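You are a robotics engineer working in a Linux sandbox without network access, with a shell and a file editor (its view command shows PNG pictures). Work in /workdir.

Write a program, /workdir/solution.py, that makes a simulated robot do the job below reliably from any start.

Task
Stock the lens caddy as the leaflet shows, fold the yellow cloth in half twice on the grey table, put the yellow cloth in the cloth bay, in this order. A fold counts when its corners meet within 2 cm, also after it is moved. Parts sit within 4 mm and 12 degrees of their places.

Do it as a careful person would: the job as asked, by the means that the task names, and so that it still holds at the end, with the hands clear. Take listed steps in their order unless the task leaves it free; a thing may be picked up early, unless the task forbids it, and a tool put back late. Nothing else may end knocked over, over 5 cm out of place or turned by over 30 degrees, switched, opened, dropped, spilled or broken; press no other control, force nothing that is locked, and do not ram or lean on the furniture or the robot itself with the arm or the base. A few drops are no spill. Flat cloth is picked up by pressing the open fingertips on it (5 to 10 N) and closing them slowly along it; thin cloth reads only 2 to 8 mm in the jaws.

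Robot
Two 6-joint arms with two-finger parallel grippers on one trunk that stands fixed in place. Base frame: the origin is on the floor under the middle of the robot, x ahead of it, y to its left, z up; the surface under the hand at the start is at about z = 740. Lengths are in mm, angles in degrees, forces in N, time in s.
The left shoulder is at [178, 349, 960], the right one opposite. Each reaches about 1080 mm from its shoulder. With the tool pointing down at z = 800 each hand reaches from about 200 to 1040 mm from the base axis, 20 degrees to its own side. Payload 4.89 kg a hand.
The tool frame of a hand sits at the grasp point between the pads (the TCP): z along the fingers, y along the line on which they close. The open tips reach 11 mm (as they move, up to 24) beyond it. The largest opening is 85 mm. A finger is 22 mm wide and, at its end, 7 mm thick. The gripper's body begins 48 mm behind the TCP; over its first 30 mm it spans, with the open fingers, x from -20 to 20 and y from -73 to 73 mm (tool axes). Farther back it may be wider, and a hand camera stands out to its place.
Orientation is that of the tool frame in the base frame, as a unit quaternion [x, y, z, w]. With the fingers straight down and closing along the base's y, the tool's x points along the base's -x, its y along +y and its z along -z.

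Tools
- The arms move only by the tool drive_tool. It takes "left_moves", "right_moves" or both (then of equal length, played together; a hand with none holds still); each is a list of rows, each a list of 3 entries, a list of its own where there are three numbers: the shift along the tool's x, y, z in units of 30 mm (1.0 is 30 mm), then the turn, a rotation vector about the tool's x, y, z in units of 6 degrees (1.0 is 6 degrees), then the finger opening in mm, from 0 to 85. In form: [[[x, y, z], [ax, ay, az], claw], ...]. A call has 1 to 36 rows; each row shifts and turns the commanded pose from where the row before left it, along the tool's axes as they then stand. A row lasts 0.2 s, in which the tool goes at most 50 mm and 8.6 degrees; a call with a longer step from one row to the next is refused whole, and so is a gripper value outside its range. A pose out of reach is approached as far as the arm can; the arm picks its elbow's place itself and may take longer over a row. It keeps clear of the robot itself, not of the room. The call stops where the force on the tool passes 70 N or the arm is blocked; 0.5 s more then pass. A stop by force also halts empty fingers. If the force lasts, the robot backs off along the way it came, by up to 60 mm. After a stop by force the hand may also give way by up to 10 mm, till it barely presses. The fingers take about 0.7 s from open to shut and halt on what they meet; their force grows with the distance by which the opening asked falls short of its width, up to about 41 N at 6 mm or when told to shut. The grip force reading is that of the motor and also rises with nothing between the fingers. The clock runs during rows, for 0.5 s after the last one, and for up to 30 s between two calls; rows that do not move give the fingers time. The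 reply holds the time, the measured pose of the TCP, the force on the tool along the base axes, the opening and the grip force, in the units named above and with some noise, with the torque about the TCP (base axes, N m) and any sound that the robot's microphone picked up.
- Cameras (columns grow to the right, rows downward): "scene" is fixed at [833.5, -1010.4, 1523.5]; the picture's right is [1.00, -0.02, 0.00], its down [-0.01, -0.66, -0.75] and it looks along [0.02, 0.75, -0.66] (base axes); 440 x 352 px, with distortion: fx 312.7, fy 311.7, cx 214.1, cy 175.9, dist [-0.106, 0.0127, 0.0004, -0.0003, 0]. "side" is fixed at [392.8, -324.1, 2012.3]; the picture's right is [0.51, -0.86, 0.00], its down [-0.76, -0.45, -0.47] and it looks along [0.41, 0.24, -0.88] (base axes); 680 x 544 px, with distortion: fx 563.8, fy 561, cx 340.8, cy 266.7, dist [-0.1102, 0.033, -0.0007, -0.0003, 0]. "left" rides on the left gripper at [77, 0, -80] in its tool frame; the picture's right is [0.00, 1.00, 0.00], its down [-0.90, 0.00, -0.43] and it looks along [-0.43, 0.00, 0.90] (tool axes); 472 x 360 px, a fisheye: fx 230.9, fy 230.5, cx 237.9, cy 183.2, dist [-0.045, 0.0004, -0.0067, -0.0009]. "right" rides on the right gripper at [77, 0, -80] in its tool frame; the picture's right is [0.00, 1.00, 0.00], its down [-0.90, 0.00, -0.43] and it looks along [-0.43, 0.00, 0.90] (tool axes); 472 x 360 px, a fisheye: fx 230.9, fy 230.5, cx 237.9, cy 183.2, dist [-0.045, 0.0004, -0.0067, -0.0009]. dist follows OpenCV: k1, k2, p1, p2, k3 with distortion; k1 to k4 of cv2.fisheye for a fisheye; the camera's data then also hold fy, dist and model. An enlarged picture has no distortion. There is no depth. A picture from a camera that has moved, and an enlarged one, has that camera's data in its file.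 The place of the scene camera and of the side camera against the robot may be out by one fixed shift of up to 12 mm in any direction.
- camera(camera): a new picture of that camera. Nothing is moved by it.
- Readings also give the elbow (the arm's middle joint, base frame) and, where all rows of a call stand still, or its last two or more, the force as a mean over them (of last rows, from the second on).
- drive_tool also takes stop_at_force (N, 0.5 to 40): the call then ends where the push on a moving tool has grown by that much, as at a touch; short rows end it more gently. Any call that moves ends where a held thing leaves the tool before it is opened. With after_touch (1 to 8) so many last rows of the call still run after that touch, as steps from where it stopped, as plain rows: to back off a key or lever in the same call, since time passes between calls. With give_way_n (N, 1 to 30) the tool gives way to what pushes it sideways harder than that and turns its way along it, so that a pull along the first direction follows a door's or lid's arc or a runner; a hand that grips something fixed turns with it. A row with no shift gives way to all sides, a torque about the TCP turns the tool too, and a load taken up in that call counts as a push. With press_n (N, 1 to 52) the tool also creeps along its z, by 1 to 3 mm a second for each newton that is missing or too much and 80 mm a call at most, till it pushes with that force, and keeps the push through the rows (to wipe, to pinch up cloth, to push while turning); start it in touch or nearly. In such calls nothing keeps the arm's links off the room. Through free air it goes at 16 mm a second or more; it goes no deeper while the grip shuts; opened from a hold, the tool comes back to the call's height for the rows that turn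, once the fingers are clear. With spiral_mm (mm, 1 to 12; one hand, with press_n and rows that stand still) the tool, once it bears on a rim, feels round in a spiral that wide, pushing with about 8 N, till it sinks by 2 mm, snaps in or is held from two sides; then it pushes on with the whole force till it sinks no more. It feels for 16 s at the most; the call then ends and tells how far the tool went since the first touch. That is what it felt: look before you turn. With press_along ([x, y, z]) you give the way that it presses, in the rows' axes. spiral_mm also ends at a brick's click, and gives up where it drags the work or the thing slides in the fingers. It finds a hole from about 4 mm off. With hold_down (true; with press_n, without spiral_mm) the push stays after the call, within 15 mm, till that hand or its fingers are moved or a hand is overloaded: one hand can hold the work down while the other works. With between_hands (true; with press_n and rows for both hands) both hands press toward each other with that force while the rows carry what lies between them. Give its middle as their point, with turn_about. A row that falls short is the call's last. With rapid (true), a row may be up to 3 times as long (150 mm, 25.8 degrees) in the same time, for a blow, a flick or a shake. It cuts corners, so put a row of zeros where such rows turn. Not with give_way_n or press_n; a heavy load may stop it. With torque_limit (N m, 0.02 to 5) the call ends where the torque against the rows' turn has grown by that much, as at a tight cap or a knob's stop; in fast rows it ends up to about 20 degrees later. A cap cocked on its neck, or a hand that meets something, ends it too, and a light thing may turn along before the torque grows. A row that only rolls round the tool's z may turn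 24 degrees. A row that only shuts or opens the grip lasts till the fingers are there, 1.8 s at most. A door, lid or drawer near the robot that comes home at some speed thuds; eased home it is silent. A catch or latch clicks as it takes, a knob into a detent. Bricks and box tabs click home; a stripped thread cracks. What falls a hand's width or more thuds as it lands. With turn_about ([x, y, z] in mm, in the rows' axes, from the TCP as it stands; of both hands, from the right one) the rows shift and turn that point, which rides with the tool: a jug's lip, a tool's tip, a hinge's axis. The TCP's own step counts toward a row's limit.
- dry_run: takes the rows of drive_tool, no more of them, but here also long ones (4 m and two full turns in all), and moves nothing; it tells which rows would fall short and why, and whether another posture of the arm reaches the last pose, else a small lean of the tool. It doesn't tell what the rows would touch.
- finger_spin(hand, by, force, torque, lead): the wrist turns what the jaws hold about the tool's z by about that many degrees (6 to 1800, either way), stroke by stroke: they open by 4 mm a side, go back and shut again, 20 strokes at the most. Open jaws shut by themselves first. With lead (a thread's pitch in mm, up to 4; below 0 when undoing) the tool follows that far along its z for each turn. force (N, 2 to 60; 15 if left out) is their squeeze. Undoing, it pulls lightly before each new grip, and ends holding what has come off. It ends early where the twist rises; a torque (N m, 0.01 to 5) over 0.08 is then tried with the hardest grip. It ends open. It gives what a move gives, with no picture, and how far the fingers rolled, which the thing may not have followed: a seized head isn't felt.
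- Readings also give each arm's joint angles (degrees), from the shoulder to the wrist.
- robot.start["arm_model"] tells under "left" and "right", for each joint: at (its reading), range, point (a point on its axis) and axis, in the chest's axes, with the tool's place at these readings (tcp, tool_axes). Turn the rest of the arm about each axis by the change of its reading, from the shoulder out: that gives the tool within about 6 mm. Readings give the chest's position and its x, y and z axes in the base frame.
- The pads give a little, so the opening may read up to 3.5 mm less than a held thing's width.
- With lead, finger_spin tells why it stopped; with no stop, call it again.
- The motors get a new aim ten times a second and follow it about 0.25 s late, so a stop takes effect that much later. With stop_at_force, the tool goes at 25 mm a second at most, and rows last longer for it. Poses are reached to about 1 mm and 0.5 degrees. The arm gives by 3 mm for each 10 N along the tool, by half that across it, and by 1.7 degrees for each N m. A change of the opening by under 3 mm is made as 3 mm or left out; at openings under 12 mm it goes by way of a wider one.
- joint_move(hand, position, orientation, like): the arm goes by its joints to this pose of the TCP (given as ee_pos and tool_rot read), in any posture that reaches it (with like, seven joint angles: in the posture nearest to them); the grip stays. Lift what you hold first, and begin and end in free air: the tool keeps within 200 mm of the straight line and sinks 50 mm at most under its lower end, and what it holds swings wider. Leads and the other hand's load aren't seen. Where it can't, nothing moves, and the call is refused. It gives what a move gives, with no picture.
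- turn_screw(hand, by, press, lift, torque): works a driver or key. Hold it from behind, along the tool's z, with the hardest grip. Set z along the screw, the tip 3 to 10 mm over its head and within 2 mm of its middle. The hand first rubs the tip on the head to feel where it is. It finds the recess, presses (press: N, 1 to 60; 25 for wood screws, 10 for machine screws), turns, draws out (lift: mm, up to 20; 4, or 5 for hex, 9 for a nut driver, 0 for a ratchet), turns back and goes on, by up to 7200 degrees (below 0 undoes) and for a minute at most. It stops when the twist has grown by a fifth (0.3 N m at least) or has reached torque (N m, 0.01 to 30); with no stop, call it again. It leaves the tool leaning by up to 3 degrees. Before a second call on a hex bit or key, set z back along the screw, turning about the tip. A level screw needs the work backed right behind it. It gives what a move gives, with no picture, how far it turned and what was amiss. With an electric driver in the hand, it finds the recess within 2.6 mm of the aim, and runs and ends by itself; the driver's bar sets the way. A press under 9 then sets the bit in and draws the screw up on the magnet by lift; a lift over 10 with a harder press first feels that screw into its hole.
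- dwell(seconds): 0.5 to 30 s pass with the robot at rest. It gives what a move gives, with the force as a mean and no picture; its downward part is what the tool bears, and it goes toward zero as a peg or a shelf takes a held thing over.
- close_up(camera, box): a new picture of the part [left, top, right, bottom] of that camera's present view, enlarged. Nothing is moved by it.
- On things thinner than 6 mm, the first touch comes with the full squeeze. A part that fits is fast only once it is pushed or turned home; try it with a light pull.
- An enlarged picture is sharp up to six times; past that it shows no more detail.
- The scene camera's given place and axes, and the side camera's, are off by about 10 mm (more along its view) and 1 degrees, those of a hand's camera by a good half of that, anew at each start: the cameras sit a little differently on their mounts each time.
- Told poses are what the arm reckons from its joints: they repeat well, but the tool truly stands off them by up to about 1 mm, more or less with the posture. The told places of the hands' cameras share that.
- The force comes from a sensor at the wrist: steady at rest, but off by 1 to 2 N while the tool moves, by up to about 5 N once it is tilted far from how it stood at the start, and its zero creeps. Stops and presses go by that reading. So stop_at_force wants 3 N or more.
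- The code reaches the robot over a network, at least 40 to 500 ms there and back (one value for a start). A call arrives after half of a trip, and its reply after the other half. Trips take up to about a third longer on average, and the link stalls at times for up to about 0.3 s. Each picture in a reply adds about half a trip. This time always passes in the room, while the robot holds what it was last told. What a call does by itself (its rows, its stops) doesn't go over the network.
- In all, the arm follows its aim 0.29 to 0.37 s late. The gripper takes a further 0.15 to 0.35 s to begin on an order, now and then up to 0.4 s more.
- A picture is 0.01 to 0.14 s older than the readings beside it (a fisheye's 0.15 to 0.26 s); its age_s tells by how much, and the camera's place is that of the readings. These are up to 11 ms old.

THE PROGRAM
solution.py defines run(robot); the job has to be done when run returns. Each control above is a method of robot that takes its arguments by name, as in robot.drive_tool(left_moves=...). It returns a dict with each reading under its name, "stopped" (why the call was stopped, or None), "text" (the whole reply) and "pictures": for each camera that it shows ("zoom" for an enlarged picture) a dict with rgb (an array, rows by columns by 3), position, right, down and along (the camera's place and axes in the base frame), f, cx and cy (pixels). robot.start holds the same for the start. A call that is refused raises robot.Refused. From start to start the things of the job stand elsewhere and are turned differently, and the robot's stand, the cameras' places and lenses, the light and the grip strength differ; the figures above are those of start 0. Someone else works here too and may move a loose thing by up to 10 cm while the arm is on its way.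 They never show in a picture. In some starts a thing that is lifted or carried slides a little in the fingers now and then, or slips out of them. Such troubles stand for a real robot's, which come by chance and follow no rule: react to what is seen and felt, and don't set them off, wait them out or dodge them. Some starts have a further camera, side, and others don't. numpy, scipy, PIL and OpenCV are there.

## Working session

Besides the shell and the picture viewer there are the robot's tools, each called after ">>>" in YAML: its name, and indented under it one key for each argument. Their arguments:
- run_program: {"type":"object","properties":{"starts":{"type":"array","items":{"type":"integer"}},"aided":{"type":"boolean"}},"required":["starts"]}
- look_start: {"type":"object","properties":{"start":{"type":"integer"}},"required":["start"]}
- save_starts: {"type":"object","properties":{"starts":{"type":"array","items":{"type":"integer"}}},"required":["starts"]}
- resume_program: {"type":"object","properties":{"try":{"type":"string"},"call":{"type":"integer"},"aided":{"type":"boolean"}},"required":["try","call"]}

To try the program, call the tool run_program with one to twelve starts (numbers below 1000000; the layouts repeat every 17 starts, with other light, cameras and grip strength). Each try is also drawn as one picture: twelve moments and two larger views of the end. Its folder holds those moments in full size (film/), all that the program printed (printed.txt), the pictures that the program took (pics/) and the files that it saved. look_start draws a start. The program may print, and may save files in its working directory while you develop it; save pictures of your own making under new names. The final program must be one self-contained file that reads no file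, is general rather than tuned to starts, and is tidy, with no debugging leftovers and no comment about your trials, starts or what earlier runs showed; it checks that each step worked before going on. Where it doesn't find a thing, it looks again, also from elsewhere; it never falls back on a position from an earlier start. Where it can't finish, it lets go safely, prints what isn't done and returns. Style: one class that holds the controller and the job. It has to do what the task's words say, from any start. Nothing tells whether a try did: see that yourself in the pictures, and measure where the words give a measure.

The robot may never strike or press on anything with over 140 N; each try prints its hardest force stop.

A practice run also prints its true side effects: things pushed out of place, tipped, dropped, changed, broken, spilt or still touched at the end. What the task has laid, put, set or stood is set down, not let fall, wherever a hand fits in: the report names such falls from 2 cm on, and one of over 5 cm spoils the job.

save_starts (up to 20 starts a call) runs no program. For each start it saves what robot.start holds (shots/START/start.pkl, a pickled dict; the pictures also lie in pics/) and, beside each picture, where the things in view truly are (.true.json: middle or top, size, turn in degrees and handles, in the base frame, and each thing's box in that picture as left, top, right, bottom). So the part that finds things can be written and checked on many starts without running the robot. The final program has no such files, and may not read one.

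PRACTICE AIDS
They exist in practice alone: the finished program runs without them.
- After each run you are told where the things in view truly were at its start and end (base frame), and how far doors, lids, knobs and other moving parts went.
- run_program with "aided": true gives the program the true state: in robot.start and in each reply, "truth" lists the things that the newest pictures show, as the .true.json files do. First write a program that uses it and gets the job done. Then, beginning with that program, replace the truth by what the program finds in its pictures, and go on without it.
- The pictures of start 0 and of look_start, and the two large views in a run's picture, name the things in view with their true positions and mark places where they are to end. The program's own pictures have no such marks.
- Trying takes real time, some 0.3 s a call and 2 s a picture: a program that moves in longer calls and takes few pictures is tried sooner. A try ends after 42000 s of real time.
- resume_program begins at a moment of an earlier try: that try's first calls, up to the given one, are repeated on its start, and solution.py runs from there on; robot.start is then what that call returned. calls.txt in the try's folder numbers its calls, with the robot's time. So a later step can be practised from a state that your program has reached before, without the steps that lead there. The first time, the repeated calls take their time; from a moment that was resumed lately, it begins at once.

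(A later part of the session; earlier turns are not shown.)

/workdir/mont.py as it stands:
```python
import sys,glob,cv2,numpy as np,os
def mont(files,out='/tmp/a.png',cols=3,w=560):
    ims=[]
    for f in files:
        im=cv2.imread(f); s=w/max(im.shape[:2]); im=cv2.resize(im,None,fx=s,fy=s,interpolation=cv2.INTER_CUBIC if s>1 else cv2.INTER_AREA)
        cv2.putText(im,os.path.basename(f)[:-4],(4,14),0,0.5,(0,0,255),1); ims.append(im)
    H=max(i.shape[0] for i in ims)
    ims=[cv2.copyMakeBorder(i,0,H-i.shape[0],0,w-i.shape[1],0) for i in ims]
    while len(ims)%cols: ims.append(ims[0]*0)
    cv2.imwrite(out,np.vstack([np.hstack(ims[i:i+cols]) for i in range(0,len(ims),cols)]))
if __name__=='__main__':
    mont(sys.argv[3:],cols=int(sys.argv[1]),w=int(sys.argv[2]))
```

```bash
cd /workdir && grep -n -m1 'torch' runs/047_start73/log.txt; awk '$2>440 && $2<900' runs/047_start73/log.txt | cut -c7-210 | head -120
```

```text
10:  165   76.7 c41  spot inspection torch [(0.61, [713.0, -21.0, 740.0]), (0.07, [725.0, 89.0, 744.0])]
 445.1 c208  grip lens fluid bottle 31.70 9.00 [-0.1, -0.9, -0.1]
 451.8 c212 n047 held lens fluid bottle 1.02 0.96 [0.2,-0.0,-0.7] 0 31.70
 451.8 c212  HELD lens fluid bottle true-prior [0.4,-0.6,-0.1] true-fit [0.4,-0.4,-0.8] tilt true 0 prior 0.12 fit 0.12
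 451.8 c212 n048 caddy 0.88 [844.8,165.2,740.0] -86.18
 457.5 c214 n049 held lens fluid bottle 1.05 0.96 [-0.2,-0.0,-0.1] 0 31.70
 457.5 c214  HELD lens fluid bottle true-prior [0.4,-1.0,-0.3] true-fit [0.4,-1.1,-0.4] tilt true 0 prior 0.27 fit 0.27
 457.5 c214 n050 caddy 1.00 [844.6,165.4,740.0] -86.30
 460.2 c216 n051 held lens fluid bottle 1.05 0.96 [-0.1,-0.0,-0.3] 0 31.70
 460.2 c216  HELD lens fluid bottle true-prior [0.1,-1.2,-0.6] true-fit [0.1,-1.3,-0.9] tilt true 0 prior 0.24 fit 0.24
 460.2 c216 n052 caddy 1.00 [844.6,165.6,740.0] -86.31
 465.8 c218  stop stopped in row 15 (left hand): the force on the tool changed by as much as was asked; the commanded pose now l
 465.8 c218  insert lens fluid bottle [0.2,0.7,0.8,0.3,0.2,-0.3] [-0.1, -0.7, -0.3]
 475.0 c222 n053 seated lens fluid bottle 0.85 0.97 [-0.1,0.1,1.4] 0.30
 477.9 c224 n054 fit swab tube 14 0.71 0.97 [775.8,333.2,740.0]
 477.9 c225  plan swab tube 9.00 [775.8,333.2,813.4,3.8,0.0,0.0] 44.00
 482.0 c227 n055 fit swab tube 8 0.74 1.00 [776.5,333.2,740.0]
 485.2 c229 n056 fit swab tube 8 0.76 0.94 [776.6,333.2,740.0]
 492.0 c231  grip swab tube 25.20 19.80 [-0.3, -0.3, -0.6]
 499.0 c235 n057 held swab tube 1.01 0.95 [0.2,-0.0,-0.1] 0 25.20
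 499.0 c235  HELD swab tube true-prior [-0.2,0.2,-0.0] true-fit [-0.1,0.0,-0.1] tilt true 0 prior 0.36 fit 0.36
 499.0 c235 n058 caddy 0.95 [843.7,165.8,740.0] -86.15
 504.8 c237 n059 held swab tube 0.94 0.91 [0.1,-0.0,-0.6] 0 25.20
 504.8 c237  HELD swab tube true-prior [0.7,0.1,0.7] true-fit [0.7,0.0,0.2] tilt true 0 prior 0.15 fit 0.15
 504.8 c237 n060 caddy 1.00 [844.9,165.6,740.0] -86.23
 507.5 c239 n061 held swab tube 0.93 0.91 [-0.3,0.0,0.6] 0 25.20
 507.5 c239  HELD swab tube true-prior [-0.2,0.1,-0.6] true-fit [-0.4,0.4,-0.1] tilt true 0 prior 0.15 fit 0.15
 507.5 c239 n062 caddy 1.00 [844.7,165.1,740.0] -86.24
 515.4 c243  stop stopped in row 15 (left hand): the force on the tool changed by as much as was asked; the commanded pose now l
 515.4 c243  insert swab tube [0.2,-0.0,-0.2,0.0,0.6,0.1] [-0.4, -1.0, 0.8]
 522.8 c247 n063 seated swab tube 0.74 0.90 [0.9,0.1,-0.5] 4.58
 525.9 c249 n064 fit lens brush 14 0.72 0.96 [623.5,51.4,740.0]
 525.9 c250  plan lens brush 9.00 [623.5,51.4,791.8,-21.7,0.0,0.0] 36.00
 529.8 c252 n065 fit lens brush 8 0.63 0.95 [624.0,50.6,740.0]
 533.1 c254 n066 fit lens brush 8 0.68 0.92 [624.2,50.9,740.0]
 540.9 c256  grip lens brush 18.00 21.00 [-0.6, -0.3, 0.0]
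 546.9 c259  stop stopped in row 7 (left hand): the held thing left the tool; the commanded pose is now the measured one
 548.2 c260  LOST lens brush 11.50 [676.2,92.2,970.0,-64.2,0.1,-0.2]
 552.1 c263 n067 again lens brush
 573.2 c275  spot caddy 1.31
 576.9 c277 n068 caddy 0.75 [843.4,165.4,740.0] -85.91
 576.9 c277  table [[550.0,-756.0],[1042.0,436.0]]
 576.9 c277  spot lens brush [(0.28, [687.0, -206.0, 740.0]), (0.26, [547.0, 268.0, 740.0]), (0.23, [766.0, -288.0, 740.0])]
 581.2 c279 n069 fit lens brush 12 0.18 0.19 [699.2,-218.6,740.0]
 581.2 c279 n070 fit lens brush 2 0.15 0.23 [690.2,-207.2,740.0]
 585.2 c281 n071 fit lens brush 12 0.11 0.24 [691.9,-207.6,740.0]
 585.2 c281 n072 fit lens brush 2 0.08 0.16 [689.1,-204.4,740.0]
 590.6 c283 n073 fit lens brush 12 0.25 0.21 [693.2,-191.0,740.0]
 590.6 c283 n074 fit lens brush 2 0.16 0.16 [688.6,-202.3,740.0]
 595.4 c285 n075 fit lens brush 12 0.10 0.11 [550.1,266.4,740.0]
 595.4 c285 n076 fit lens brush 2 0.10 0.11 [550.1,266.4,740.0]
 599.2 c287 n077 fit lens brush 12 0.31 0.26 [549.2,267.7,740.0]
 599.2 c287 n078 fit lens brush 2 0.31 0.26 [549.2,267.7,740.0]
 604.8 c289 n079 fit lens brush 12 0.09 0.12 [549.3,263.9,740.0]
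 604.8 c289 n080 fit lens brush 2 0.09 0.12 [549.3,263.9,740.0]
 609.9 c291 n081 fit lens brush 12 0.28 0.24 [754.1,-294.3,740.0]
 609.9 c291 n082 fit lens brush 2 0.15 0.22 [759.1,-289.3,740.0]
 614.2 c293 n083 fit lens brush 12 0.14 0.15 [773.5,-282.1,740.0]
 614.2 c293 n084 fit lens brush 2 0.12 0.16 [764.2,-284.8,740.0]
 619.9 c295 n085 fit lens brush 12 0.17 0.15 [765.2,-276.4,740.0]
 619.9 c295 n086 fit lens brush 2 0.14 0.17 [764.4,-289.1,740.0]
 624.0 c297 n087 fit lens brush 12 0.23 0.30 [736.3,-179.3,740.0]
 624.0 c297 n088 fit lens brush 2 0.17 0.20 [742.5,-181.8,740.0]
 628.0 c299 n089 fit lens brush 12 0.15 0.18 [734.3,-191.4,740.0]
 628.0 c299 n090 fit lens brush 2 0.09 0.12 [742.1,-181.1,740.0]
 633.3 c301 n091 fit lens brush 12 0.26 0.50 [733.5,-186.2,740.0]
 633.3 c301 n092 fit lens brush 2 0.10 0.40 [741.7,-181.2,740.0]
 633.3 c301  spot inspection torch [(0.66, [713.0, -21.0, 740.0]), (0.06, [725.0, 89.0, 744.0])]
 633.3 c301  fallen? lens brush 0.51 [541.1,261.9,749.1] [0.8,0.6,0.0]
 651.4 c307 n093 fallen lens brush 0.42 [542.8,262.3,750.7] [0.7,0.7,-0.0]
 651.4 c307 n094 fallen lens brush 0.42 [542.8,262.3,750.7] [0.7,0.7,-0.0]
 651.4 c307 n095 fallen lens brush 0.42 [542.8,262.3,750.7] [0.7,0.7,-0.0]
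 651.4 c307  fallen plan lens brush 6.00 [575.8,295.2,765.8,45.0,-50.0,0.0] 40.00
 674.6 c310  grip lens brush 17.60 20.30 [-1.6, -0.8, 1.1]
 680.0 c314 n096 held lens brush 0.47 0.58 [-2.7,-0.0,2.0] 0 17.60
 680.0 c314  HELD lens brush true-prior [0.8,0.1,-0.4] true-fit [0.6,-0.0,3.0] tilt true 90 prior 91.73 fit 91.73
 686.6 c316 n097 held lens brush 0.64 0.74 [-0.7,-0.0,0.9] 0 17.60
 686.6 c316  HELD lens brush true-prior [-1.9,-0.4,0.6] true-fit [-3.1,-0.4,0.8] tilt true 3 prior 0.41 fit 0.41
 696.0 c318  stop stopped in row 11 (left hand): the force on the tool changed by as much as was asked; the commanded pose now l
 696.0 c318  set down lens brush [621.7,315.6,739.4] 0.57 [601.0,314.4,785.5,3.6,42.3,-0.2]
 700.4 c321 n098 again lens brush
 720.4 c333  spot caddy 1.31
 724.0 c335 n099 caddy 0.76 [843.7,165.3,740.0] -85.88
 724.0 c335  table [[550.0,-756.0],[1042.0,436.0]]
 724.0 c335  spot lens brush [(0.55, [618.0, 316.0, 740.0]), (0.28, [693.0, -201.0, 740.0]), (0.24, [740.0, -179.0, 740.0])]
 724.0 c335  spot inspection torch [(0.66, [713.0, -21.0, 740.0]), (0.06, [725.0, 89.0, 744.0])]
 727.9 c337 n100 fit lens brush 14 0.72 0.94 [619.2,315.3,740.0]
 727.9 c338  plan lens brush 9.00 [619.2,315.3,791.8,53.0,0.0,0.0] 36.00
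 734.0 c340 n101 fit lens brush 8 0.64 0.92 [619.2,315.6,740.0]
 737.3 c342 n102 fit lens brush 8 0.65 0.97 [619.4,315.8,740.0]
 744.9 c344  grip lens brush 18.00 21.00 [-0.9, -0.3, -0.1]
 752.0 c348 n103 held lens brush 0.71 0.90 [0.7,-0.0,-0.8] 0 18.00
 752.0 c348  HELD lens brush true-prior [-0.2,-1.3,1.0] true-fit [-0.0,-0.6,0.2] tilt true 0 prior 0.18 fit 0.18
 752.0 c348 n104 caddy 0.95 [844.9,165.0,740.0] -86.18
 757.6 c350 n105 held lens brush 0.79 0.95 [-0.7,-0.0,0.3] 0 18.00
 757.6 c350  HELD lens brush true-prior [-0.2,0.0,-0.1] true-fit [-0.3,-0.7,0.2] tilt true 1 prior 0.32 fit 0.32
 757.6 c350 n106 caddy 1.00 [844.6,165.6,740.0] -86.22
 760.2 c352 n107 held lens brush 0.83 0.95 [0.3,-0.0,-0.0] 0 18.00
 760.2 c352  HELD lens brush true-prior [0.3,-1.1,-0.3] true-fit [0.3,-0.8,-0.4] tilt true 0 prior 0.16 fit 0.16
 760.2 c352 n108 caddy 1.00 [844.8,165.6,740.0] -86.27
 768.4 c356  stop stopped in row 16 (left hand): the force on the tool changed by as much as was asked; the commanded pose now l
 768.4 c356  insert lens brush [0.2,-0.3,0.4,-0.1,-0.1,0.2] [0.0, -0.2, 0.4]
 777.3 c360 n109 seated lens brush 0.65 0.98 [0.1,-0.6,0.0] 0.68
 780.4 c362 n110 fit inspection torch 14 0.79 0.97 [712.8,-21.9,740.0]
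 780.4 c363  plan inspection torch 9.00 [712.8,-21.9,807.9,-24.3,0.0,0.0] 35.00
 784.6 c365 n111 fit inspection torch 8 0.72 0.97 [713.4,-22.1,740.0]
 788.1 c367 n112 fit inspection torch 8 0.76 1.00 [713.3,-22.1,740.0]
 794.9 c369  grip inspection torch 16.90 20.60 [-1.0, 0.4, 0.0]
 800.4 c372  stop stopped in row 5 (left hand): the held thing left the tool; the commanded pose is now the measured one
 801.7 c373  LOST inspection torch 11.20 [720.9,43.3,987.3,-48.8,0.2,0.1]
 805.4 c376 n113 again inspection torch
 826.5 c388  spot caddy 1.29
 830.3 c390 n114 caddy 0.68 [842.9,166.0,740.0] -85.71
 830.3 c390  table [[550.0,-756.0],[1042.0,436.0]]
 830.3 c390  spot inspection torch [(0.19, [774.0, 23.0, 740.0]), (0.07, [724.0, 89.0, 744.0])]
 830.3 c390  fallen? inspection torch 0.45 [759.2,15.3,751.0] [0.9,0.3,0.0]
 845.2 c396 n115 fallen inspection torch 0.59 [767.2,19.5,751.6] [1.0,0.3,-0.1]
 845.2 c396 n116 fallen inspection torch 0.59 [767.2,19.5,751.6] [1.0,0.3,-0.1]
 845.2 c396 n117 fallen inspection torch 0.59 [767.2,19.5,751.6] [1.0,0.3,-0.1]
 845.2 c396  fallen plan inspection torch None
 845.2 c397 n118 again inspection torch
```

```bash
cd /workdir && awk '$2>=845 && $2<1800' runs/047_start73/log.txt | grep -vE 'caddy|table|spot' | cut -c7-170 | head -70; python3 mont.py 3 520 runs/047_start73/n113* runs/047_start73/n115* runs/047_start73/n118*
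```

```text
 845.2 c396 n115 fallen inspection torch 0.59 [767.2,19.5,751.6] [1.0,0.3,-0.1]
 845.2 c396 n116 fallen inspection torch 0.59 [767.2,19.5,751.6] [1.0,0.3,-0.1]
 845.2 c396 n117 fallen inspection torch 0.59 [767.2,19.5,751.6] [1.0,0.3,-0.1]
 845.2 c396  fallen plan inspection torch None
 845.2 c397 n118 again inspection torch
 881.3 c413 n120 fit inspection torch 12 0.07 0.33 [776.3,25.3,740.0]
 881.3 c413 n121 fit inspection torch 2 0.07 0.33 [776.3,25.3,740.0]
 885.2 c415 n122 fit inspection torch 12 0.14 0.39 [778.2,21.4,740.0]
 885.2 c415 n123 fit inspection torch 2 0.13 0.34 [777.3,22.0,740.0]
 890.7 c417 n124 fit inspection torch 12 0.05 0.17 [774.7,31.8,740.0]
 890.7 c417 n125 fit inspection torch 2 0.04 0.30 [776.4,23.0,740.0]
 890.7 c417  fallen? inspection torch 0.45 [759.2,15.3,751.0] [0.9,0.3,0.0]
 906.7 c423 n126 fallen inspection torch 0.64 [767.1,19.2,751.2] [1.0,0.3,-0.1]
 906.7 c423 n127 fallen inspection torch 0.64 [767.1,19.2,751.2] [1.0,0.3,-0.1]
 906.7 c423 n128 fallen inspection torch 0.64 [767.1,19.2,751.2] [1.0,0.3,-0.1]
 906.7 c423  fallen plan inspection torch None
 906.7 c424 n129 again inspection torch
 938.8 c438  fallen? inspection torch 0.48 [759.2,15.3,751.0] [0.9,0.3,0.0]
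 953.6 c444 n131 fallen inspection torch 0.65 [767.0,19.2,751.4] [1.0,0.3,-0.1]
 953.6 c444 n132 fallen inspection torch 0.65 [767.0,19.2,751.4] [1.0,0.3,-0.1]
 953.6 c444 n133 fallen inspection torch 0.65 [767.0,19.2,751.4] [1.0,0.3,-0.1]
 953.6 c444  fallen plan inspection torch None
 953.6 c445 n134 again inspection torch
 989.2 c461 n136 fit inspection torch 12 0.08 0.37 [776.6,24.1,740.0]
 989.2 c461 n137 fit inspection torch 2 0.06 0.28 [777.2,22.6,740.0]
 993.1 c463 n138 fit inspection torch 12 0.12 0.41 [777.9,21.3,740.0]
 993.1 c463 n139 fit inspection torch 2 0.10 0.45 [777.7,21.5,740.0]
 998.6 c465 n140 fit inspection torch 12 0.05 0.18 [774.5,32.2,740.0]
 998.6 c465 n141 fit inspection torch 2 0.03 0.30 [776.2,22.2,740.0]
 998.6 c465  fallen? inspection torch 0.45 [759.2,15.3,751.0] [0.9,0.3,0.0]
1014.7 c471 n142 fallen inspection torch 0.65 [767.2,19.3,751.4] [1.0,0.3,-0.1]
1014.7 c471 n143 fallen inspection torch 0.65 [767.2,19.3,751.4] [1.0,0.3,-0.1]
1014.7 c471 n144 fallen inspection torch 0.65 [767.2,19.3,751.4] [1.0,0.3,-0.1]
1014.7 c471  fallen plan inspection torch None
1014.7 c472 n145 again inspection torch
1050.9 c488 n147 fit inspection torch 12 0.08 0.30 [776.5,27.2,740.0]
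1050.9 c488 n148 fit inspection torch 2 0.07 0.34 [776.1,24.9,740.0]
1054.8 c490 n149 fit inspection torch 12 0.13 0.39 [778.2,21.4,740.0]
1054.8 c490 n150 fit inspection torch 2 0.12 0.42 [777.5,22.0,740.0]
1060.3 c492 n151 fit inspection torch 12 0.05 0.19 [774.6,32.6,740.0]
1060.3 c492 n152 fit inspection torch 2 0.04 0.34 [776.3,23.4,740.0]
1060.3 c492  fallen? inspection torch 0.46 [759.2,15.3,751.0] [0.9,0.3,0.0]
1076.4 c498 n153 fallen inspection torch 0.63 [767.2,19.5,751.4] [1.0,0.3,-0.1]
1076.4 c498 n154 fallen inspection torch 0.63 [767.2,19.5,751.4] [1.0,0.3,-0.1]
1076.4 c498 n155 fallen inspection torch 0.63 [767.2,19.5,751.4] [1.0,0.3,-0.1]
1076.4 c498  fallen plan inspection torch None
1076.4 c499 n156 again inspection torch
1108.1 c513  fallen? inspection torch 0.47 [759.2,15.3,751.0] [0.9,0.3,0.0]
1122.8 c519 n158 fallen inspection torch 0.61 [767.1,19.4,751.3] [1.0,0.3,-0.1]
1122.8 c519 n159 fallen inspection torch 0.61 [767.1,19.4,751.3] [1.0,0.3,-0.1]
1122.8 c519 n160 fallen inspection torch 0.61 [767.1,19.4,751.3] [1.0,0.3,-0.1]
1122.8 c519  fallen plan inspection torch None
1122.8 c520 n161 again inspection torch
1159.5 c536 n163 fit inspection torch 12 0.07 0.36 [776.0,26.2,740.0]
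1159.5 c536 n164 fit inspection torch 2 0.07 0.32 [776.4,25.0,740.0]
1163.4 c538 n165 fit inspection torch 12 0.13 0.39 [778.6,21.7,740.0]
1163.4 c538 n166 fit inspection torch 2 0.13 0.38 [777.0,22.7,740.0]
1168.7 c540 n167 fit inspection torch 12 0.06 0.18 [773.9,35.4,740.0]
1168.7 c540 n168 fit inspection torch 2 0.04 0.30 [776.2,22.6,740.0]
1168.7 c540  fallen? inspection torch 0.45 [759.2,15.3,751.0] [0.9,0.3,0.0]
1184.9 c546 n169 fallen inspection torch 0.63 [767.2,19.4,751.1] [1.0,0.3,-0.1]
1184.9 c546 n170 fallen inspection torch 0.63 [767.2,19.4,751.1] [1.0,0.3,-0.1]
1184.9 c546 n171 fallen inspection torch 0.63 [767.2,19.4,751.1] [1.0,0.3,-0.1]
1184.9 c546  fallen plan inspection torch None
1184.9 c547 n172 again inspection torch
1217.2 c561  fallen? inspection torch 0.47 [759.2,15.3,751.0] [0.9,0.3,0.0]
1232.0 c567 n174 fallen inspection torch 0.63 [767.0,19.4,751.5] [1.0,0.3,-0.1]
1232.0 c567 n175 fallen inspection torch 0.63 [767.0,19.4,751.5] [1.0,0.3,-0.1]
1232.0 c567 n176 fallen inspection torch 0.63 [767.0,19.4,751.5] [1.0,0.3,-0.1]
1232.0 c567  fallen plan inspection torch None
```

View /tmp/a.png

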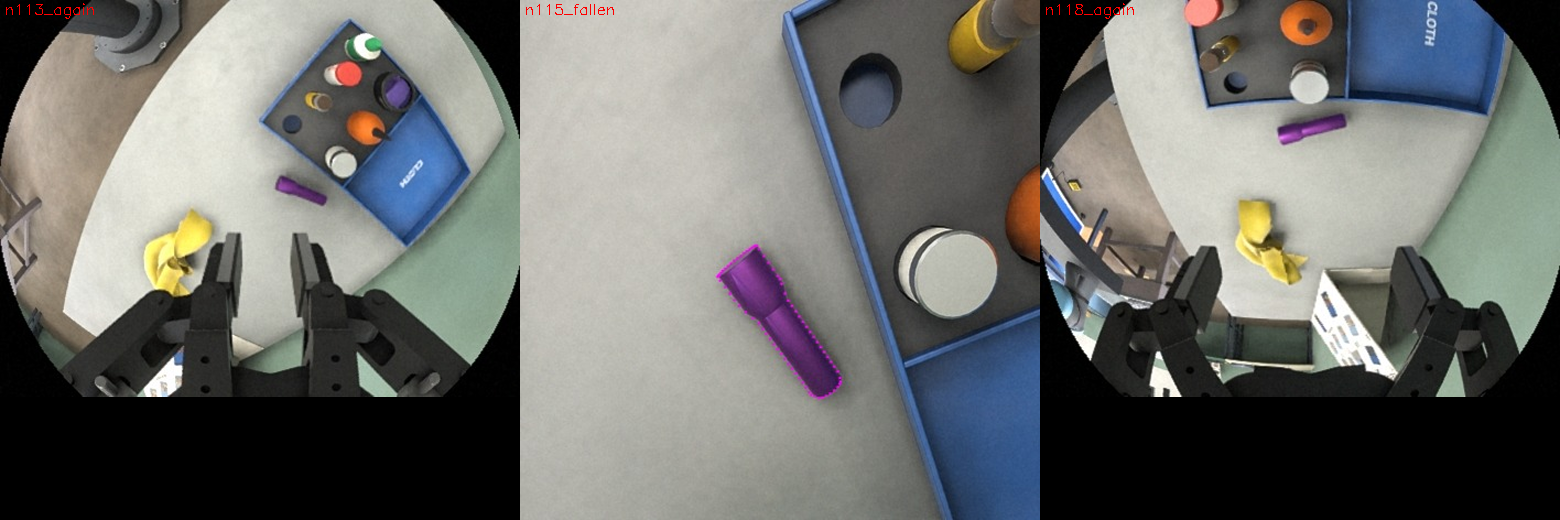

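```bash
cd /workdir && cat src/45_spot.py
```

```text
    def surface(self, name, body):
        """Points all over a part."""
        heights, radii = np.array([point[:2] for point in PARTS[name]["profile"]], float).T
        angle = np.linspace(0, 2 * np.pi, 16, endpoint=False)
        ring = np.stack([np.cos(angle), np.sin(angle), 0 * angle], -1)
        heights = np.maximum.accumulate(heights) + 1e-3 * np.arange(len(heights))
        points = [np.interp(z, heights, radii) * ring + z * UP for z in np.linspace(0, self.height(name), 13)]
        return body[0] + body[1].apply(np.concatenate(points))

    def without(self, picture, names):
        """The picture with these parts marked as hiding what lies behind them."""
        clear = picture["open"].copy()
        for name in names:
            pixels = np.clip(self.project(picture, self.surface(name, self.parts[name])), -3000, 3000)
            hull = cv2.convexHull(pixels.astype(np.int32))
            cv2.fillConvexPoly(clear, hull, 0.0)
            cv2.polylines(clear, [hull], True, 0.0, 3)
        return dict(picture, open=clear)

    def shows(self, picture, points):
        """Whether the points are in view, not far off and not behind the fingers."""
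        points = np.atleast_2d(points)
        near = np.linalg.norm(points - picture["eye"], axis=-1) < 620
        return np.mean(near & (self.sample(picture["open"], self.project(picture, points)) > 0.99)) > 0.8

    def hints(self, name, pictures, level, count):
        """The places on a level over the table at which the pictures agree on a part's telling colour."""
        grid = self.plane(self.table[0], self.table[1], 4.0, TABLE_Z + level)
        hint = self.share(pictures, [self.coloured(picture, PARTS[name]["mark"][0]) for picture in pictures], grid)[0]
        hint = ndimage.gaussian_filter(hint, 1.5) - 0.7 * ndimage.gaussian_filter(hint, 9.0)
        peaks = (hint == ndimage.maximum_filter(hint, 7)) & (hint > 0.1) & self.vacant(grid)
        on_cloth = np.linalg.norm(grid[peaks][:, None, :2] - self.heap[:, :2], axis=-1).min(1, initial=99) < 9
        return grid[peaks][np.argsort(0.3 * on_cloth - hint[peaks])[:count]]

    def vacant(self, places):
        """Which places lie left of the leaflet and aren't taken by a part that is known."""
        vacant = places[..., 1] > self.table[1][1] - PARTS_REACH
        for name, body in self.parts.items():
            middle = body[0] + body[1].apply(self.height(name) / 2 * UP)
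            vacant &= np.linalg.norm(places[..., :2] - middle[:2], axis=-1) > PARTS[name]["hole"][2] + 8
        return vacant

    def candidates(self, name, pictures, ways, levels):
        """Guesses at a part that rests in one of these ways, with scores; the best first.

        A part with a telling colour is sought where that shows on these levels, any other all over the table.
        """
        if PARTS[name]["mark"][0]:
            places, span = np.vstack([self.hints(name, pictures, level, 6 // len(levels)) for level in levels]), 16
        else:
            low = np.r_[self.table[0][0], self.table[1][1] - PARTS_REACH]
            places, span = self.plane(low + 30, self.table[1] + 29, 60.0, TABLE_Z).reshape(-1, 3), 32
        guesses = [self.resting(name, place, *way) for place in places for way in ways]
        found = self.rate(name, pictures, guesses, span, 4.0 if len(ways) > 1 else 3.2)
        return [(score, body) for score, body in found if self.vacant(self.mark(name, body))]

    @staticmethod
    def mark(name, body):
        return body[0] + body[1].apply(PARTS[name]["mark"][1] * UP)

    def rate(self, name, pictures, bodies, span, pitch):
        """Shifts each guess at a part to where the pictures together fit it best; the best first, with scores."""
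        shifts = self.plane((-span, -span), (span + 0.1, span + 0.1), pitch, 0).reshape(-1, 3)
        shape, found = self.part_shape(name), []
        for body in bodies:
            views = [picture for picture in pictures if self.shows(picture, body[0] + body[1].apply(30 * UP))]
            views = sorted(views, key=lambda picture: np.linalg.norm(picture["eye"] - body[0]))[:4]
            if views:
                scores = sum(self.sweep(picture, shape, body, shifts, pitch) for picture in views) / (len(views) + 0.4)
                found.append((scores.max(), (body[0] + shifts[scores.argmax()], body[1])))
        return sorted(found, key=lambda entry: -entry[0])

    def resting(self, name, mark, heading, tilt):
        """A part tilted towards a heading, with its mark over this place and its lowest point on the ground."""
        rotation = Rotation.from_euler("ZY", [heading, tilt], degrees=True)
        foot = mark - rotation.apply(PARTS[name]["mark"][1] * UP)
        points = self.surface(name, (foot, rotation))
        lowest = points[points[:, 2].argmin()]
        return foot + (self.ground(mark if tilt % 90 == 0 else lowest) - lowest[2]) * UP, rotation

    def spot_part(self, name, pictures):
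        """A part that stands upright, or None."""
        found = self.rate(name, pictures, [(self.hole(name), Rotation.identity())], 0, 3.0)
        found = sorted(found + self.candidates(name, pictures, [(0, 0)], [PARTS[name]["mark"][1]]), key=lambda entry: -entry[0])
        self.note("spot", name, [(round(float(s), 2), b[0].round().tolist()) for s, b in found[:3]])
        for score, body in found[:4]:
            body = body if score > 0.45 else score > 0.2 and self.inspect(name, body, 12)
            if body:
                return body
        return None

    def spot_fallen(self, name, pictures):
        """A part that lies, leans or stands on its head, or None."""
        radius, tried = PARTS[name]["hole"][2], []
        ways = [(heading, 90) for heading in range(0, 360 if PARTS[name]["mark"][0] else 180, 20)] + [(0, 0), (0, 180)]
        for score, body in self.candidates(name, pictures, ways, [radius + 3, FOAM_TOP + radius]):
            mark = self.mark(name, body)
            if len(tried) < 4 and score > 0.08 and all(np.linalg.norm(mark - other) > 50 for other in tried):
                tried.append(mark)
                self.note("fallen?", name, score, body[0], body[1].apply(UP))
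                found = self.inspect_fallen(name, mark)
                if found:
                    return found
        return None

    def inspect_fallen(self, name, mark):
        """Looks from three sides at a part that may lie in any way near a place."""
        pictures = []
        for turn, lean in ((0, 0), (70, 22), (-70, 22)):
            if self.go_see(mark, 280, turn, lean):
                pictures.append(self.without(self.look(WORKER, mark + 105 * AROUND), set(self.parts) - {name}))
        ways = [(heading, 90) for heading in range(0, 360, 10)] + [(0, 0), (0, 180)]
        ways += [(heading, tilt) for tilt in (15, 32, 50, 65, 78, 102, 115, 130) for heading in range(0, 360, 20)]
        guesses = [self.resting(name, mark, *way) for way in ways]
        guesses += [(foot + lift * UP, rotation) for foot, rotation in guesses[:36] for lift in (-18, 10, 20)]
        shape, fits = self.part_shape(name), []
        for _, body in self.rate(name, pictures, guesses, 16, 4.0)[:10]:
            for reach in (5.0, 3.0, 1.5, 1.0):
                matches = [self.match(picture, shape, body, reach) for picture in pictures]
                body, quality = self.solve(matches, body, [5, 5, 5, 8, 8, 0], body[1])
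            fits += [(score * quality, body) for score, _ in self.rate(name, pictures, [body], 0, 1.5)]
        score, body = max(fits, key=lambda fit: fit[0], default=(0, None))
        for picture in pictures[:3] if body else ():
            self.note("fallen", name, score, body[0], body[1].apply(UP), picture=picture, shape=shape, body=body)
        return body if score > 0.22 else None

    def ground(self, place):
        """The height of what a thing at this place would stand on."""
        local = self.caddy[1].inv().apply(np.r_[place[:2], TABLE_Z] - self.caddy[0])
        if (np.abs(local[:2]) > CADDY_HALF).any():
            return TABLE_Z
        sunk = any(np.hypot(*(local[:2] - part["hole"][:2])) < part["hole"][2] / 2 for part in PARTS.values())
        return TABLE_Z + (CADDY_FLOOR if sunk or local[1] > BAY_MIDDLE[1] - BAY_HALF[1] else FOAM_TOP)

    def fit_part(self, name, picture, body, span):
        """An upright part as a picture shows it within span of a place, or None."""
        shape = self.part_shape(name)
        nearer = [other for other, (place, _) in self.parts.items() if other != name
                  and np.linalg.norm(place - picture["eye"]) < np.linalg.norm(body[0] - picture["eye"])]
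        picture = self.without(picture, nearer)
        for reach in (span, 2):
            found, score = self.search(picture, shape, body, reach, 2.0)
            found, quality = self.align(picture, shape, found, [2, 2, 0, 0, 0, 0])
            self.note("fit", name, reach, score, quality, found[0], picture=picture, shape=shape, body=found)
            if score > 0.22 and quality > 0.68:
                return found
        return None

    def go_see(self, point, distance, turn, lean):
        """Brings the working hand's camera to bear on a point; tells whether it could."""
        for more in range(0, 150, 25):
            pose = self.viewpoint(WORKER, point, distance + more, self.bearing(WORKER, point) + turn, lean)
            if pose is not None:
                return not self.travel(WORKER, pose, rest=2)
        return False

    def inspect(self, name, body, span):
        """Looks closely, from one side after another, for an upright part near a place."""
        for turn in (0, 60, -60):
            if self.go_see(body[0] + 30 * UP, 250, turn, 25):
                found = self.fit_part(name, self.look(WORKER, self.around(name, body, span)), body, span)
                if found:
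                    return found
        return None

    def around(self, name, body, span):
        """Points that bound a part wherever it is within span."""
        return (self.surface(name, body)[::4, None] + (span + 6) * AROUND).reshape(-1, 3)

    def find_caddy(self, pictures):
        """Finds the caddy anew, and with it the parts that it holds."""
        body = self.spot_caddy(pictures)
        if body is None:
            return False
        self.caddy = body
        return self.check_caddy() if self.mount[WORKER].any() else self.calibrate(WORKER)

    def check_caddy(self):
        """Looks, from one side after another, for the caddy near its place; tells whether it is there."""
        return any(self.go_see(self.in_caddy(FOAM_MIDDLE), 330, turn, 0) and self.follow_caddy(self.look(WORKER), 16)
                   for turn in (0, 70, -70))

    def follow_caddy(self, picture, span):
        """Brings the caddy's place up to date from a picture; tells whether the picture showed it."""
        if self.held:
            self.carried()
        body, quality = self.fit_caddy(self.without(picture, self.parts), span)
        self.note("caddy", quality, body[0], body[1].as_euler("ZYX", degrees=True)[0], picture=self.without(picture, self.parts), shape=self.caddy_shape, body=body)
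        if quality < 0.55:
            return False
        self.caddy = body
        self.parts.update({name: (self.hole(name), Rotation.identity()) for name in self.stocked})
        return True

    def find_things(self):
        """Finds the caddy, the cloth and every loose part anew."""
        self.parts = {}
        for _ in range(3):
            pictures = self.overview(WORKER)
            if self.find_caddy(pictures):
                break
        else:
            raise self.Unfinished("the caddy was not found")
        pictures = [self.mounted(picture, self.mount[WORKER]) for picture in pictures]
        table = self.spot_table(pictures)
        if table is not None and np.abs(table - self.table)[:, 0].max() < 30:
            self.table[:, 0] = table[:, 0]
        self.note("table", self.table)
        self.heap = self.spot_cloth(pictures)
        for spot in (self.spot_part, self.spot_fallen):
            for name in sorted(PARTS, key=lambda name: PARTS[name]["mark"][0] is None):
                body = name not in self.parts and spot(name, pictures)
                if body:
                    self.parts[name] = body
```

```bash
cd /workdir && for f in runs/0[2-4]*/log.txt; do n=$(grep -c LOST $f); if [ $n -gt 0 ]; then echo "$(dirname $f | cut -c6-) $(grep -E 'STOCKED' $f | awk '{print $4,$5,$6}') | $(grep -E 'LOST|fallen plan|set down' $f | cut -c19- | awk '{$1=$1};1' | sed 's/inspection //;s/lens //g' | cut -c1-75 | head -6 | tr '\n' ';')"; fi; done | cut -c1-420; ls -d runs/0[2-4]*/ | while read d; do grep -l 'insert' $d/log.txt 2>/dev/null; done | wc -l
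```

```text
042_start34 STOCKED 6 1099.00 | LOST spare 46.00 [679.4,310.9,885.3,2.2,-0.2,0.1];LOST wipes tin 25.90 [851.9,450.0,910.9,11.9,-0.1,0.4];fallen plan wipes tin 6.04 [927.0,460.9,765.7,20.3,40.0,0.0] 53.00;set down wipes tin [888.0,436.0,754.2] 90.25 [879.5,458.8,764.2,-69.5,-49.6;fallen plan wipes tin 5.65 [886.2,442.3,765.6,111.1,40.0,0.0] 53.00;set down wipes tin [888.2,436.2,736.0] 0.10 [886.2,446.8,791.5,100.2,-47
042_start47 STOCKED 6 860.30 | fallen plan air blower 9.81 [802.5,191.5,798.4,-49.9,-10.0,0.0] 61.00;LOST air blower 33.30 [809.3,21.1,778.3,-19.2,11.9,0.3];fallen plan air blower None;fallen plan air blower None;fallen plan air blower None;fallen plan air blower None;
043_start34 STOCKED 7 589.40 | LOST spare 46.40 [679.8,311.3,891.7,2.1,0.5,-0.0];
043_start37 STOCKED 7 442.10 | LOST spare 43.50 [895.7,259.9,807.9,-1.7,0.1,-0.1];
043_start38 STOCKED 6 1400.70 | fallen plan spare 9.00 [652.7,248.0,793.1,-77.3,-20.0,0.0] 74.00;LOST spare 46.40 [640.9,377.9,771.7,9.4,10.7,-0.2];
043_start46 STOCKED 6 636.70 | LOST brush 11.50 [725.5,165.8,970.3,11.7,0.1,0.3];
043_start47 STOCKED 7 590.40 | LOST fluid bottle 26.30 [702.5,98.2,971.3,-45.5,0.2,-0.3];LOST torch 12.00 [569.9,284.5,918.1,-0.6,-0.2,0.2];fallen plan torch 6.00 [587.5,199.8,765.7,-77.3,-50.0,0.0] 39.00;set down torch [617.0,79.9,739.8] 0.31 [600.1,85.6,801.1,-20.0,43.4,0.4];
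046_start65 STOCKED 7 694.30 | LOST brush 12.30 [852.4,264.8,970.1,29.0,10.2,0.4];fallen plan brush 6.02 [788.7,321.2,768.2,-15.7,40.0,0.0] 40.00;set down brush [780.6,355.9,738.2] 0.23 [791.3,371.7,786.1,55.3,-50.1,-0.2];
046_start68 STOCKED 7 596.30 | LOST fluid bottle 26.40 [951.2,481.7,907.6,12.7,9.7,0.3];set down brush [667.5,255.5,740.0] 0.52 [667.8,255.9,793.7,-2.7,0.1,-0.5];
047_start73 STOCKED 6 1762.20 | LOST fluid bottle 26.30 [603.3,287.2,906.7,0.1,0.2,0.2];fallen plan fluid bottle 6.00 [613.8,355.6,765.6,80.3,-50.0,0.0] 54.00;set down fluid bottle [621.3,356.0,741.5] 0.23 [612.1,354.7,788.0,7.0,41.3,;LOST brush 11.50 [676.2,92.2,970.0,-64.2,0.1,-0.2];fallen plan brush 6.00 [575.8,295.2,765.8,45.0,-50.0,0.0] 40.00;set down brush [621.7,315.6,739.4] 0.57 [601.0,314.4,785.5,3.6,42.3,-0
047_start75 STOCKED 7 656.60 | LOST wipes tin 25.20 [637.8,165.1,975.7,-27.5,0.2,0.2];fallen plan wipes tin 3.96 [614.4,284.8,767.3,115.6,-40.0,0.0] 53.00;set down wipes tin [630.8,300.5,740.3] 0.30 [622.2,309.8,791.2,-48.1,46.9,0;
047_start76 STOCKED 7 488.90 | LOST spare 46.40 [654.5,469.9,881.1,17.2,0.1,-0.2];
047_start77 STOCKED 7 487.60 | LOST fluid bottle 26.40 [880.8,199.7,888.3,-5.6,20.0,0.2];
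047_start79 STOCKED 7 460.50 | LOST fluid bottle 26.50 [777.9,347.0,908.6,4.8,9.8,0.0];
047_start80 STOCKED 7 787.60 | fallen plan torch 9.00 [671.0,92.0,813.9,-167.9,-20.0,0.0] 39.00;LOST torch 10.80 [614.9,17.6,981.1,25.8,17.4,-0.1];fallen plan torch 6.00 [590.4,94.3,766.7,111.6,-50.0,0.0] 39.00;set down torch [620.6,18.3,739.8] 0.22 [602.6,13.7,802.9,15.1,42.4,-0.2];
047_start81 STOCKED 7 636.80 | LOST spare 46.90 [593.5,228.1,881.3,-16.4,0.3,-0.3];set down brush [719.5,24.6,740.0] 0.25 [719.7,24.5,791.8,-21.0,-0.4,0.1];
48
```

```bash
cd /workdir && awk '$2>=385 && $2<620' runs/047_start80/log.txt | grep -vE ' caddy [01]|table' | cut -c7-170 | head -50; echo; grep -B22 -A3 'set down lens brush' runs/047_start81/log.txt | cut -c7-170
```

```text
 386.3 c211 n059 fit lens brush 14 0.69 0.94 [700.7,277.1,740.0]
 386.3 c212  plan lens brush 9.00 [700.7,277.1,791.8,-0.8,0.0,0.0] 36.00
 389.9 c214 n060 fit lens brush 8 0.67 0.95 [700.4,277.3,740.0]
 393.0 c216 n061 fit lens brush 8 0.69 0.94 [700.3,277.4,740.0]
 399.2 c218  grip lens brush 17.50 17.00 [0.1, 0.0, -0.9]
 405.5 c222 n062 held lens brush 0.73 1.00 [0.7,-0.0,-0.9] 0 17.50
 405.5 c222  HELD lens brush true-prior [-0.9,-0.2,-0.1] true-fit [-0.2,-0.0,-1.0] tilt true 0 prior 0.34 fit 0.34
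 410.7 c224 n064 held lens brush 0.81 1.00 [-0.5,0.0,0.6] 0 17.50
 410.7 c224  HELD lens brush true-prior [-0.3,-0.0,-0.9] true-fit [-0.7,-0.1,-0.3] tilt true 1 prior 0.35 fit 0.35
 413.0 c226 n066 held lens brush 0.75 0.77 [0.0,0.0,0.7] 0 17.50
 413.0 c226  HELD lens brush true-prior [-1.4,-0.1,-0.0] true-fit [-1.4,-0.1,0.6] tilt true 1 prior 0.42 fit 0.42
 416.4 c230  CADDY MOVED [1.0,0.0,0.0] 0.00 [736.7,121.8,795.4] 17.5 [-0.4,-0.1,0.8] [432.1,-480.9,1080.8] 85.2 [-0.2,-0.1,0.3]
 420.1 c230  stop stopped in row 15 (left hand): the force on the tool changed by as much as was asked; the commanded pose now l
 420.1 c230  insert lens brush [-0.4,-0.5,-0.4,-0.3,0.3,-0.3] [-0.4, -0.1, 0.8]
 427.0 c234 n068 seated lens brush 0.66 0.95 [-0.5,-0.1,0.5] 0.42
 429.9 c236 n069 fit inspection torch 14 0.75 1.00 [840.8,317.0,740.0]
 429.9 c237  plan inspection torch 9.00 [840.8,317.0,807.9,2.3,0.0,0.0] 35.00
 433.7 c239 n070 fit inspection torch 8 0.72 1.00 [840.6,317.1,740.0]
 436.8 c241 n071 fit inspection torch 8 0.74 1.00 [840.6,317.1,740.0]
 442.5 c243  grip inspection torch 16.80 17.10 [-0.1, -0.3, -0.7]
 449.6 c247 n072 held inspection torch 0.71 1.00 [-0.4,0.0,5.6] 0 16.80
 449.6 c247  HELD inspection torch true-prior [-1.3,0.1,-5.1] true-fit [-1.7,0.0,0.5] tilt true 0 prior 0.23 fit 0.23
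 454.6 c249 n074 held inspection torch 0.75 1.00 [6.4,0.0,-0.3] 6 16.80
 454.6 c249  HELD inspection torch true-prior [-1.2,-0.8,1.0] true-fit [1.2,-0.1,0.9] tilt true 0 prior 0.17 fit 5.83
 456.9 c251 n076 held inspection torch 0.59 0.75 [1.7,0.0,5.9] 0 16.80
 456.9 c251  HELD inspection torch true-prior [0.8,0.2,1.0] true-fit [1.8,0.5,7.1] tilt true 6 prior 0.17 fit 0.17
 462.8 c255  stop stopped in row 9 (left hand): the force on the tool changed by as much as was asked; the commanded pose now li
 462.8 c255  insert inspection torch [-0.2,-0.5,11.1,0.1,-0.1,-0.1] [-0.2, -0.1, 0.2]
 480.2 c256  spiral [-5.7,-3.1,6.8,0.7,-0.0,0.4]
 487.1 c260 n078 seated inspection torch 0.01 0.17 [0.4,-0.2,0.5] 0.27
 491.4 c262 n079 seated inspection torch 0.03 0.31 [-5.4,1.2,-1.6] 11.62
 497.9 c264 n080 seated inspection torch 0.05 0.31 [2.9,0.1,-2.7] 1.62
 497.9 c265 n081 again inspection torch
 522.0 c279  spot inspection torch [(0.12, [697.0, 90.0, 762.0]), (0.07, [703.0, 98.0, 744.0])]
 522.0 c279  fallen? inspection torch 0.17 [653.7,64.2,773.0] [0.8,0.6,0.0]
 535.9 c285 n083 fallen inspection torch 0.19 [699.6,95.2,764.1] [-0.6,-0.1,0.8]
 535.9 c285 n084 fallen inspection torch 0.19 [699.6,95.2,764.1] [-0.6,-0.1,0.8]
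 535.9 c285 n085 fallen inspection torch 0.19 [699.6,95.2,764.1] [-0.6,-0.1,0.8]
 535.9 c286 n086 again inspection torch
 565.5 c300  spot inspection torch [(0.14, [696.0, 93.0, 762.0]), (0.09, [702.0, 98.0, 744.0])]
 565.5 c300  fallen? inspection torch 0.17 [706.3,107.8,773.0] [-0.8,-0.6,0.0]
 579.2 c306 n088 fallen inspection torch 0.50 [706.7,99.7,759.7] [-0.6,-0.1,0.8]
 579.2 c306 n089 fallen inspection torch 0.50 [706.7,99.7,759.7] [-0.6,-0.1,0.8]
 579.2 c306 n090 fallen inspection torch 0.50 [706.7,99.7,759.7] [-0.6,-0.1,0.8]
 579.2 c306  fallen plan inspection torch 9.00 [671.0,92.0,813.9,-167.9,-20.0,0.0] 39.00
 599.2 c309  grip inspection torch 16.80 16.60 [-0.8, -0.4, 3.1]
 603.8 c313 n091 held inspection torch 0.80 0.91 [-0.9,-0.0,1.9] 0 16.80
 603.8 c313  HELD inspection torch true-prior [-0.2,-0.0,-0.6] true-fit [-0.0,0.0,1.5] tilt true 37 prior 37.51 fit 37.51
 612.3 c314  stop stopped in row 33 (left hand): the held thing left the tool; the commanded pose is now the measured one
 613.5 c315  LOST inspection torch 10.80 [614.9,17.6,981.1,25.8,17.4,-0.1]

 452.2 c238  insert swab tube [0.5,-0.6,0.2,-0.2,0.1,-0.1] [-0.1, 0.0, 0.3]
 459.3 c242 n064 seated swab tube 0.81 0.91 [0.7,-0.1,0.3] 4.35
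 462.3 c244 n065 fit lens brush 14 0.70 0.94 [603.1,360.3,740.0]
 462.3 c245  plan lens brush 9.00 [603.1,360.3,791.8,7.9,0.0,0.0] 36.00
 465.8 c247 n066 fit lens brush 8 0.65 0.97 [602.8,360.3,740.0]
 468.8 c249 n067 fit lens brush 8 0.65 0.93 [603.1,360.5,740.0]
 475.5 c251  grip lens brush 17.60 19.00 [-0.1, -0.2, 0.1]
 483.5 c255 n068 held lens brush 0.77 1.00 [-0.0,-0.0,-0.1] 0 17.60
 483.5 c255  HELD lens brush true-prior [0.2,0.6,0.4] true-fit [0.2,0.6,0.2] tilt true 0 prior 0.21 fit 0.21
 483.5 c255 n069 caddy 0.79 [848.2,214.5,740.0] -85.74
 488.8 c257 n070 held lens brush 0.63 0.86 [-1.0,-0.0,0.3] 0 17.60
 488.8 c257  HELD lens brush true-prior [-0.3,0.0,-0.4] true-fit [-0.2,1.0,-0.0] tilt true 0 prior 0.21 fit 0.21
 488.8 c257 n071 caddy 0.62 [849.6,211.1,740.0] -87.25
 491.2 c259 n072 held lens brush 0.63 0.76 [0.2,0.0,0.0] 0 17.60
 491.2 c259  HELD lens brush true-prior [0.7,1.0,0.1] true-fit [0.7,0.8,0.1] tilt true 0 prior 0.36 fit 0.36
 491.2 c259 n073 caddy 0.00 [851.6,215.1,740.0] -87.25
 491.2 c260 n074 caddy 0.52 [852.0,214.5,740.0] -84.56
 494.3 c262 n075 held lens brush 0.81 1.00 [0.3,0.0,0.1] 0 17.60
 494.3 c262  HELD lens brush true-prior [0.1,0.8,0.4] true-fit [0.0,0.5,0.5] tilt true 0 prior 0.36 fit 0.36
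 499.2 c264 n076 held lens brush 0.73 0.86 [0.4,-0.0,-0.5] 0 17.60
 499.2 c264  HELD lens brush true-prior [-1.0,0.5,0.5] true-fit [-0.6,0.4,-0.0] tilt true 0 prior 0.15 fit 0.15
 508.0 c266  stop stopped in row 10 (left hand): the force on the tool changed by as much as was asked; the commanded pose now l
 508.0 c266  set down lens brush [719.5,24.6,740.0] 0.25 [719.7,24.5,791.8,-21.0,-0.4,0.1]
 512.2 c269 n077 again lens brush
 531.3 c281  spot caddy 1.26
 534.7 c283 n078 caddy 0.80 [847.8,213.6,740.0] -85.55
```

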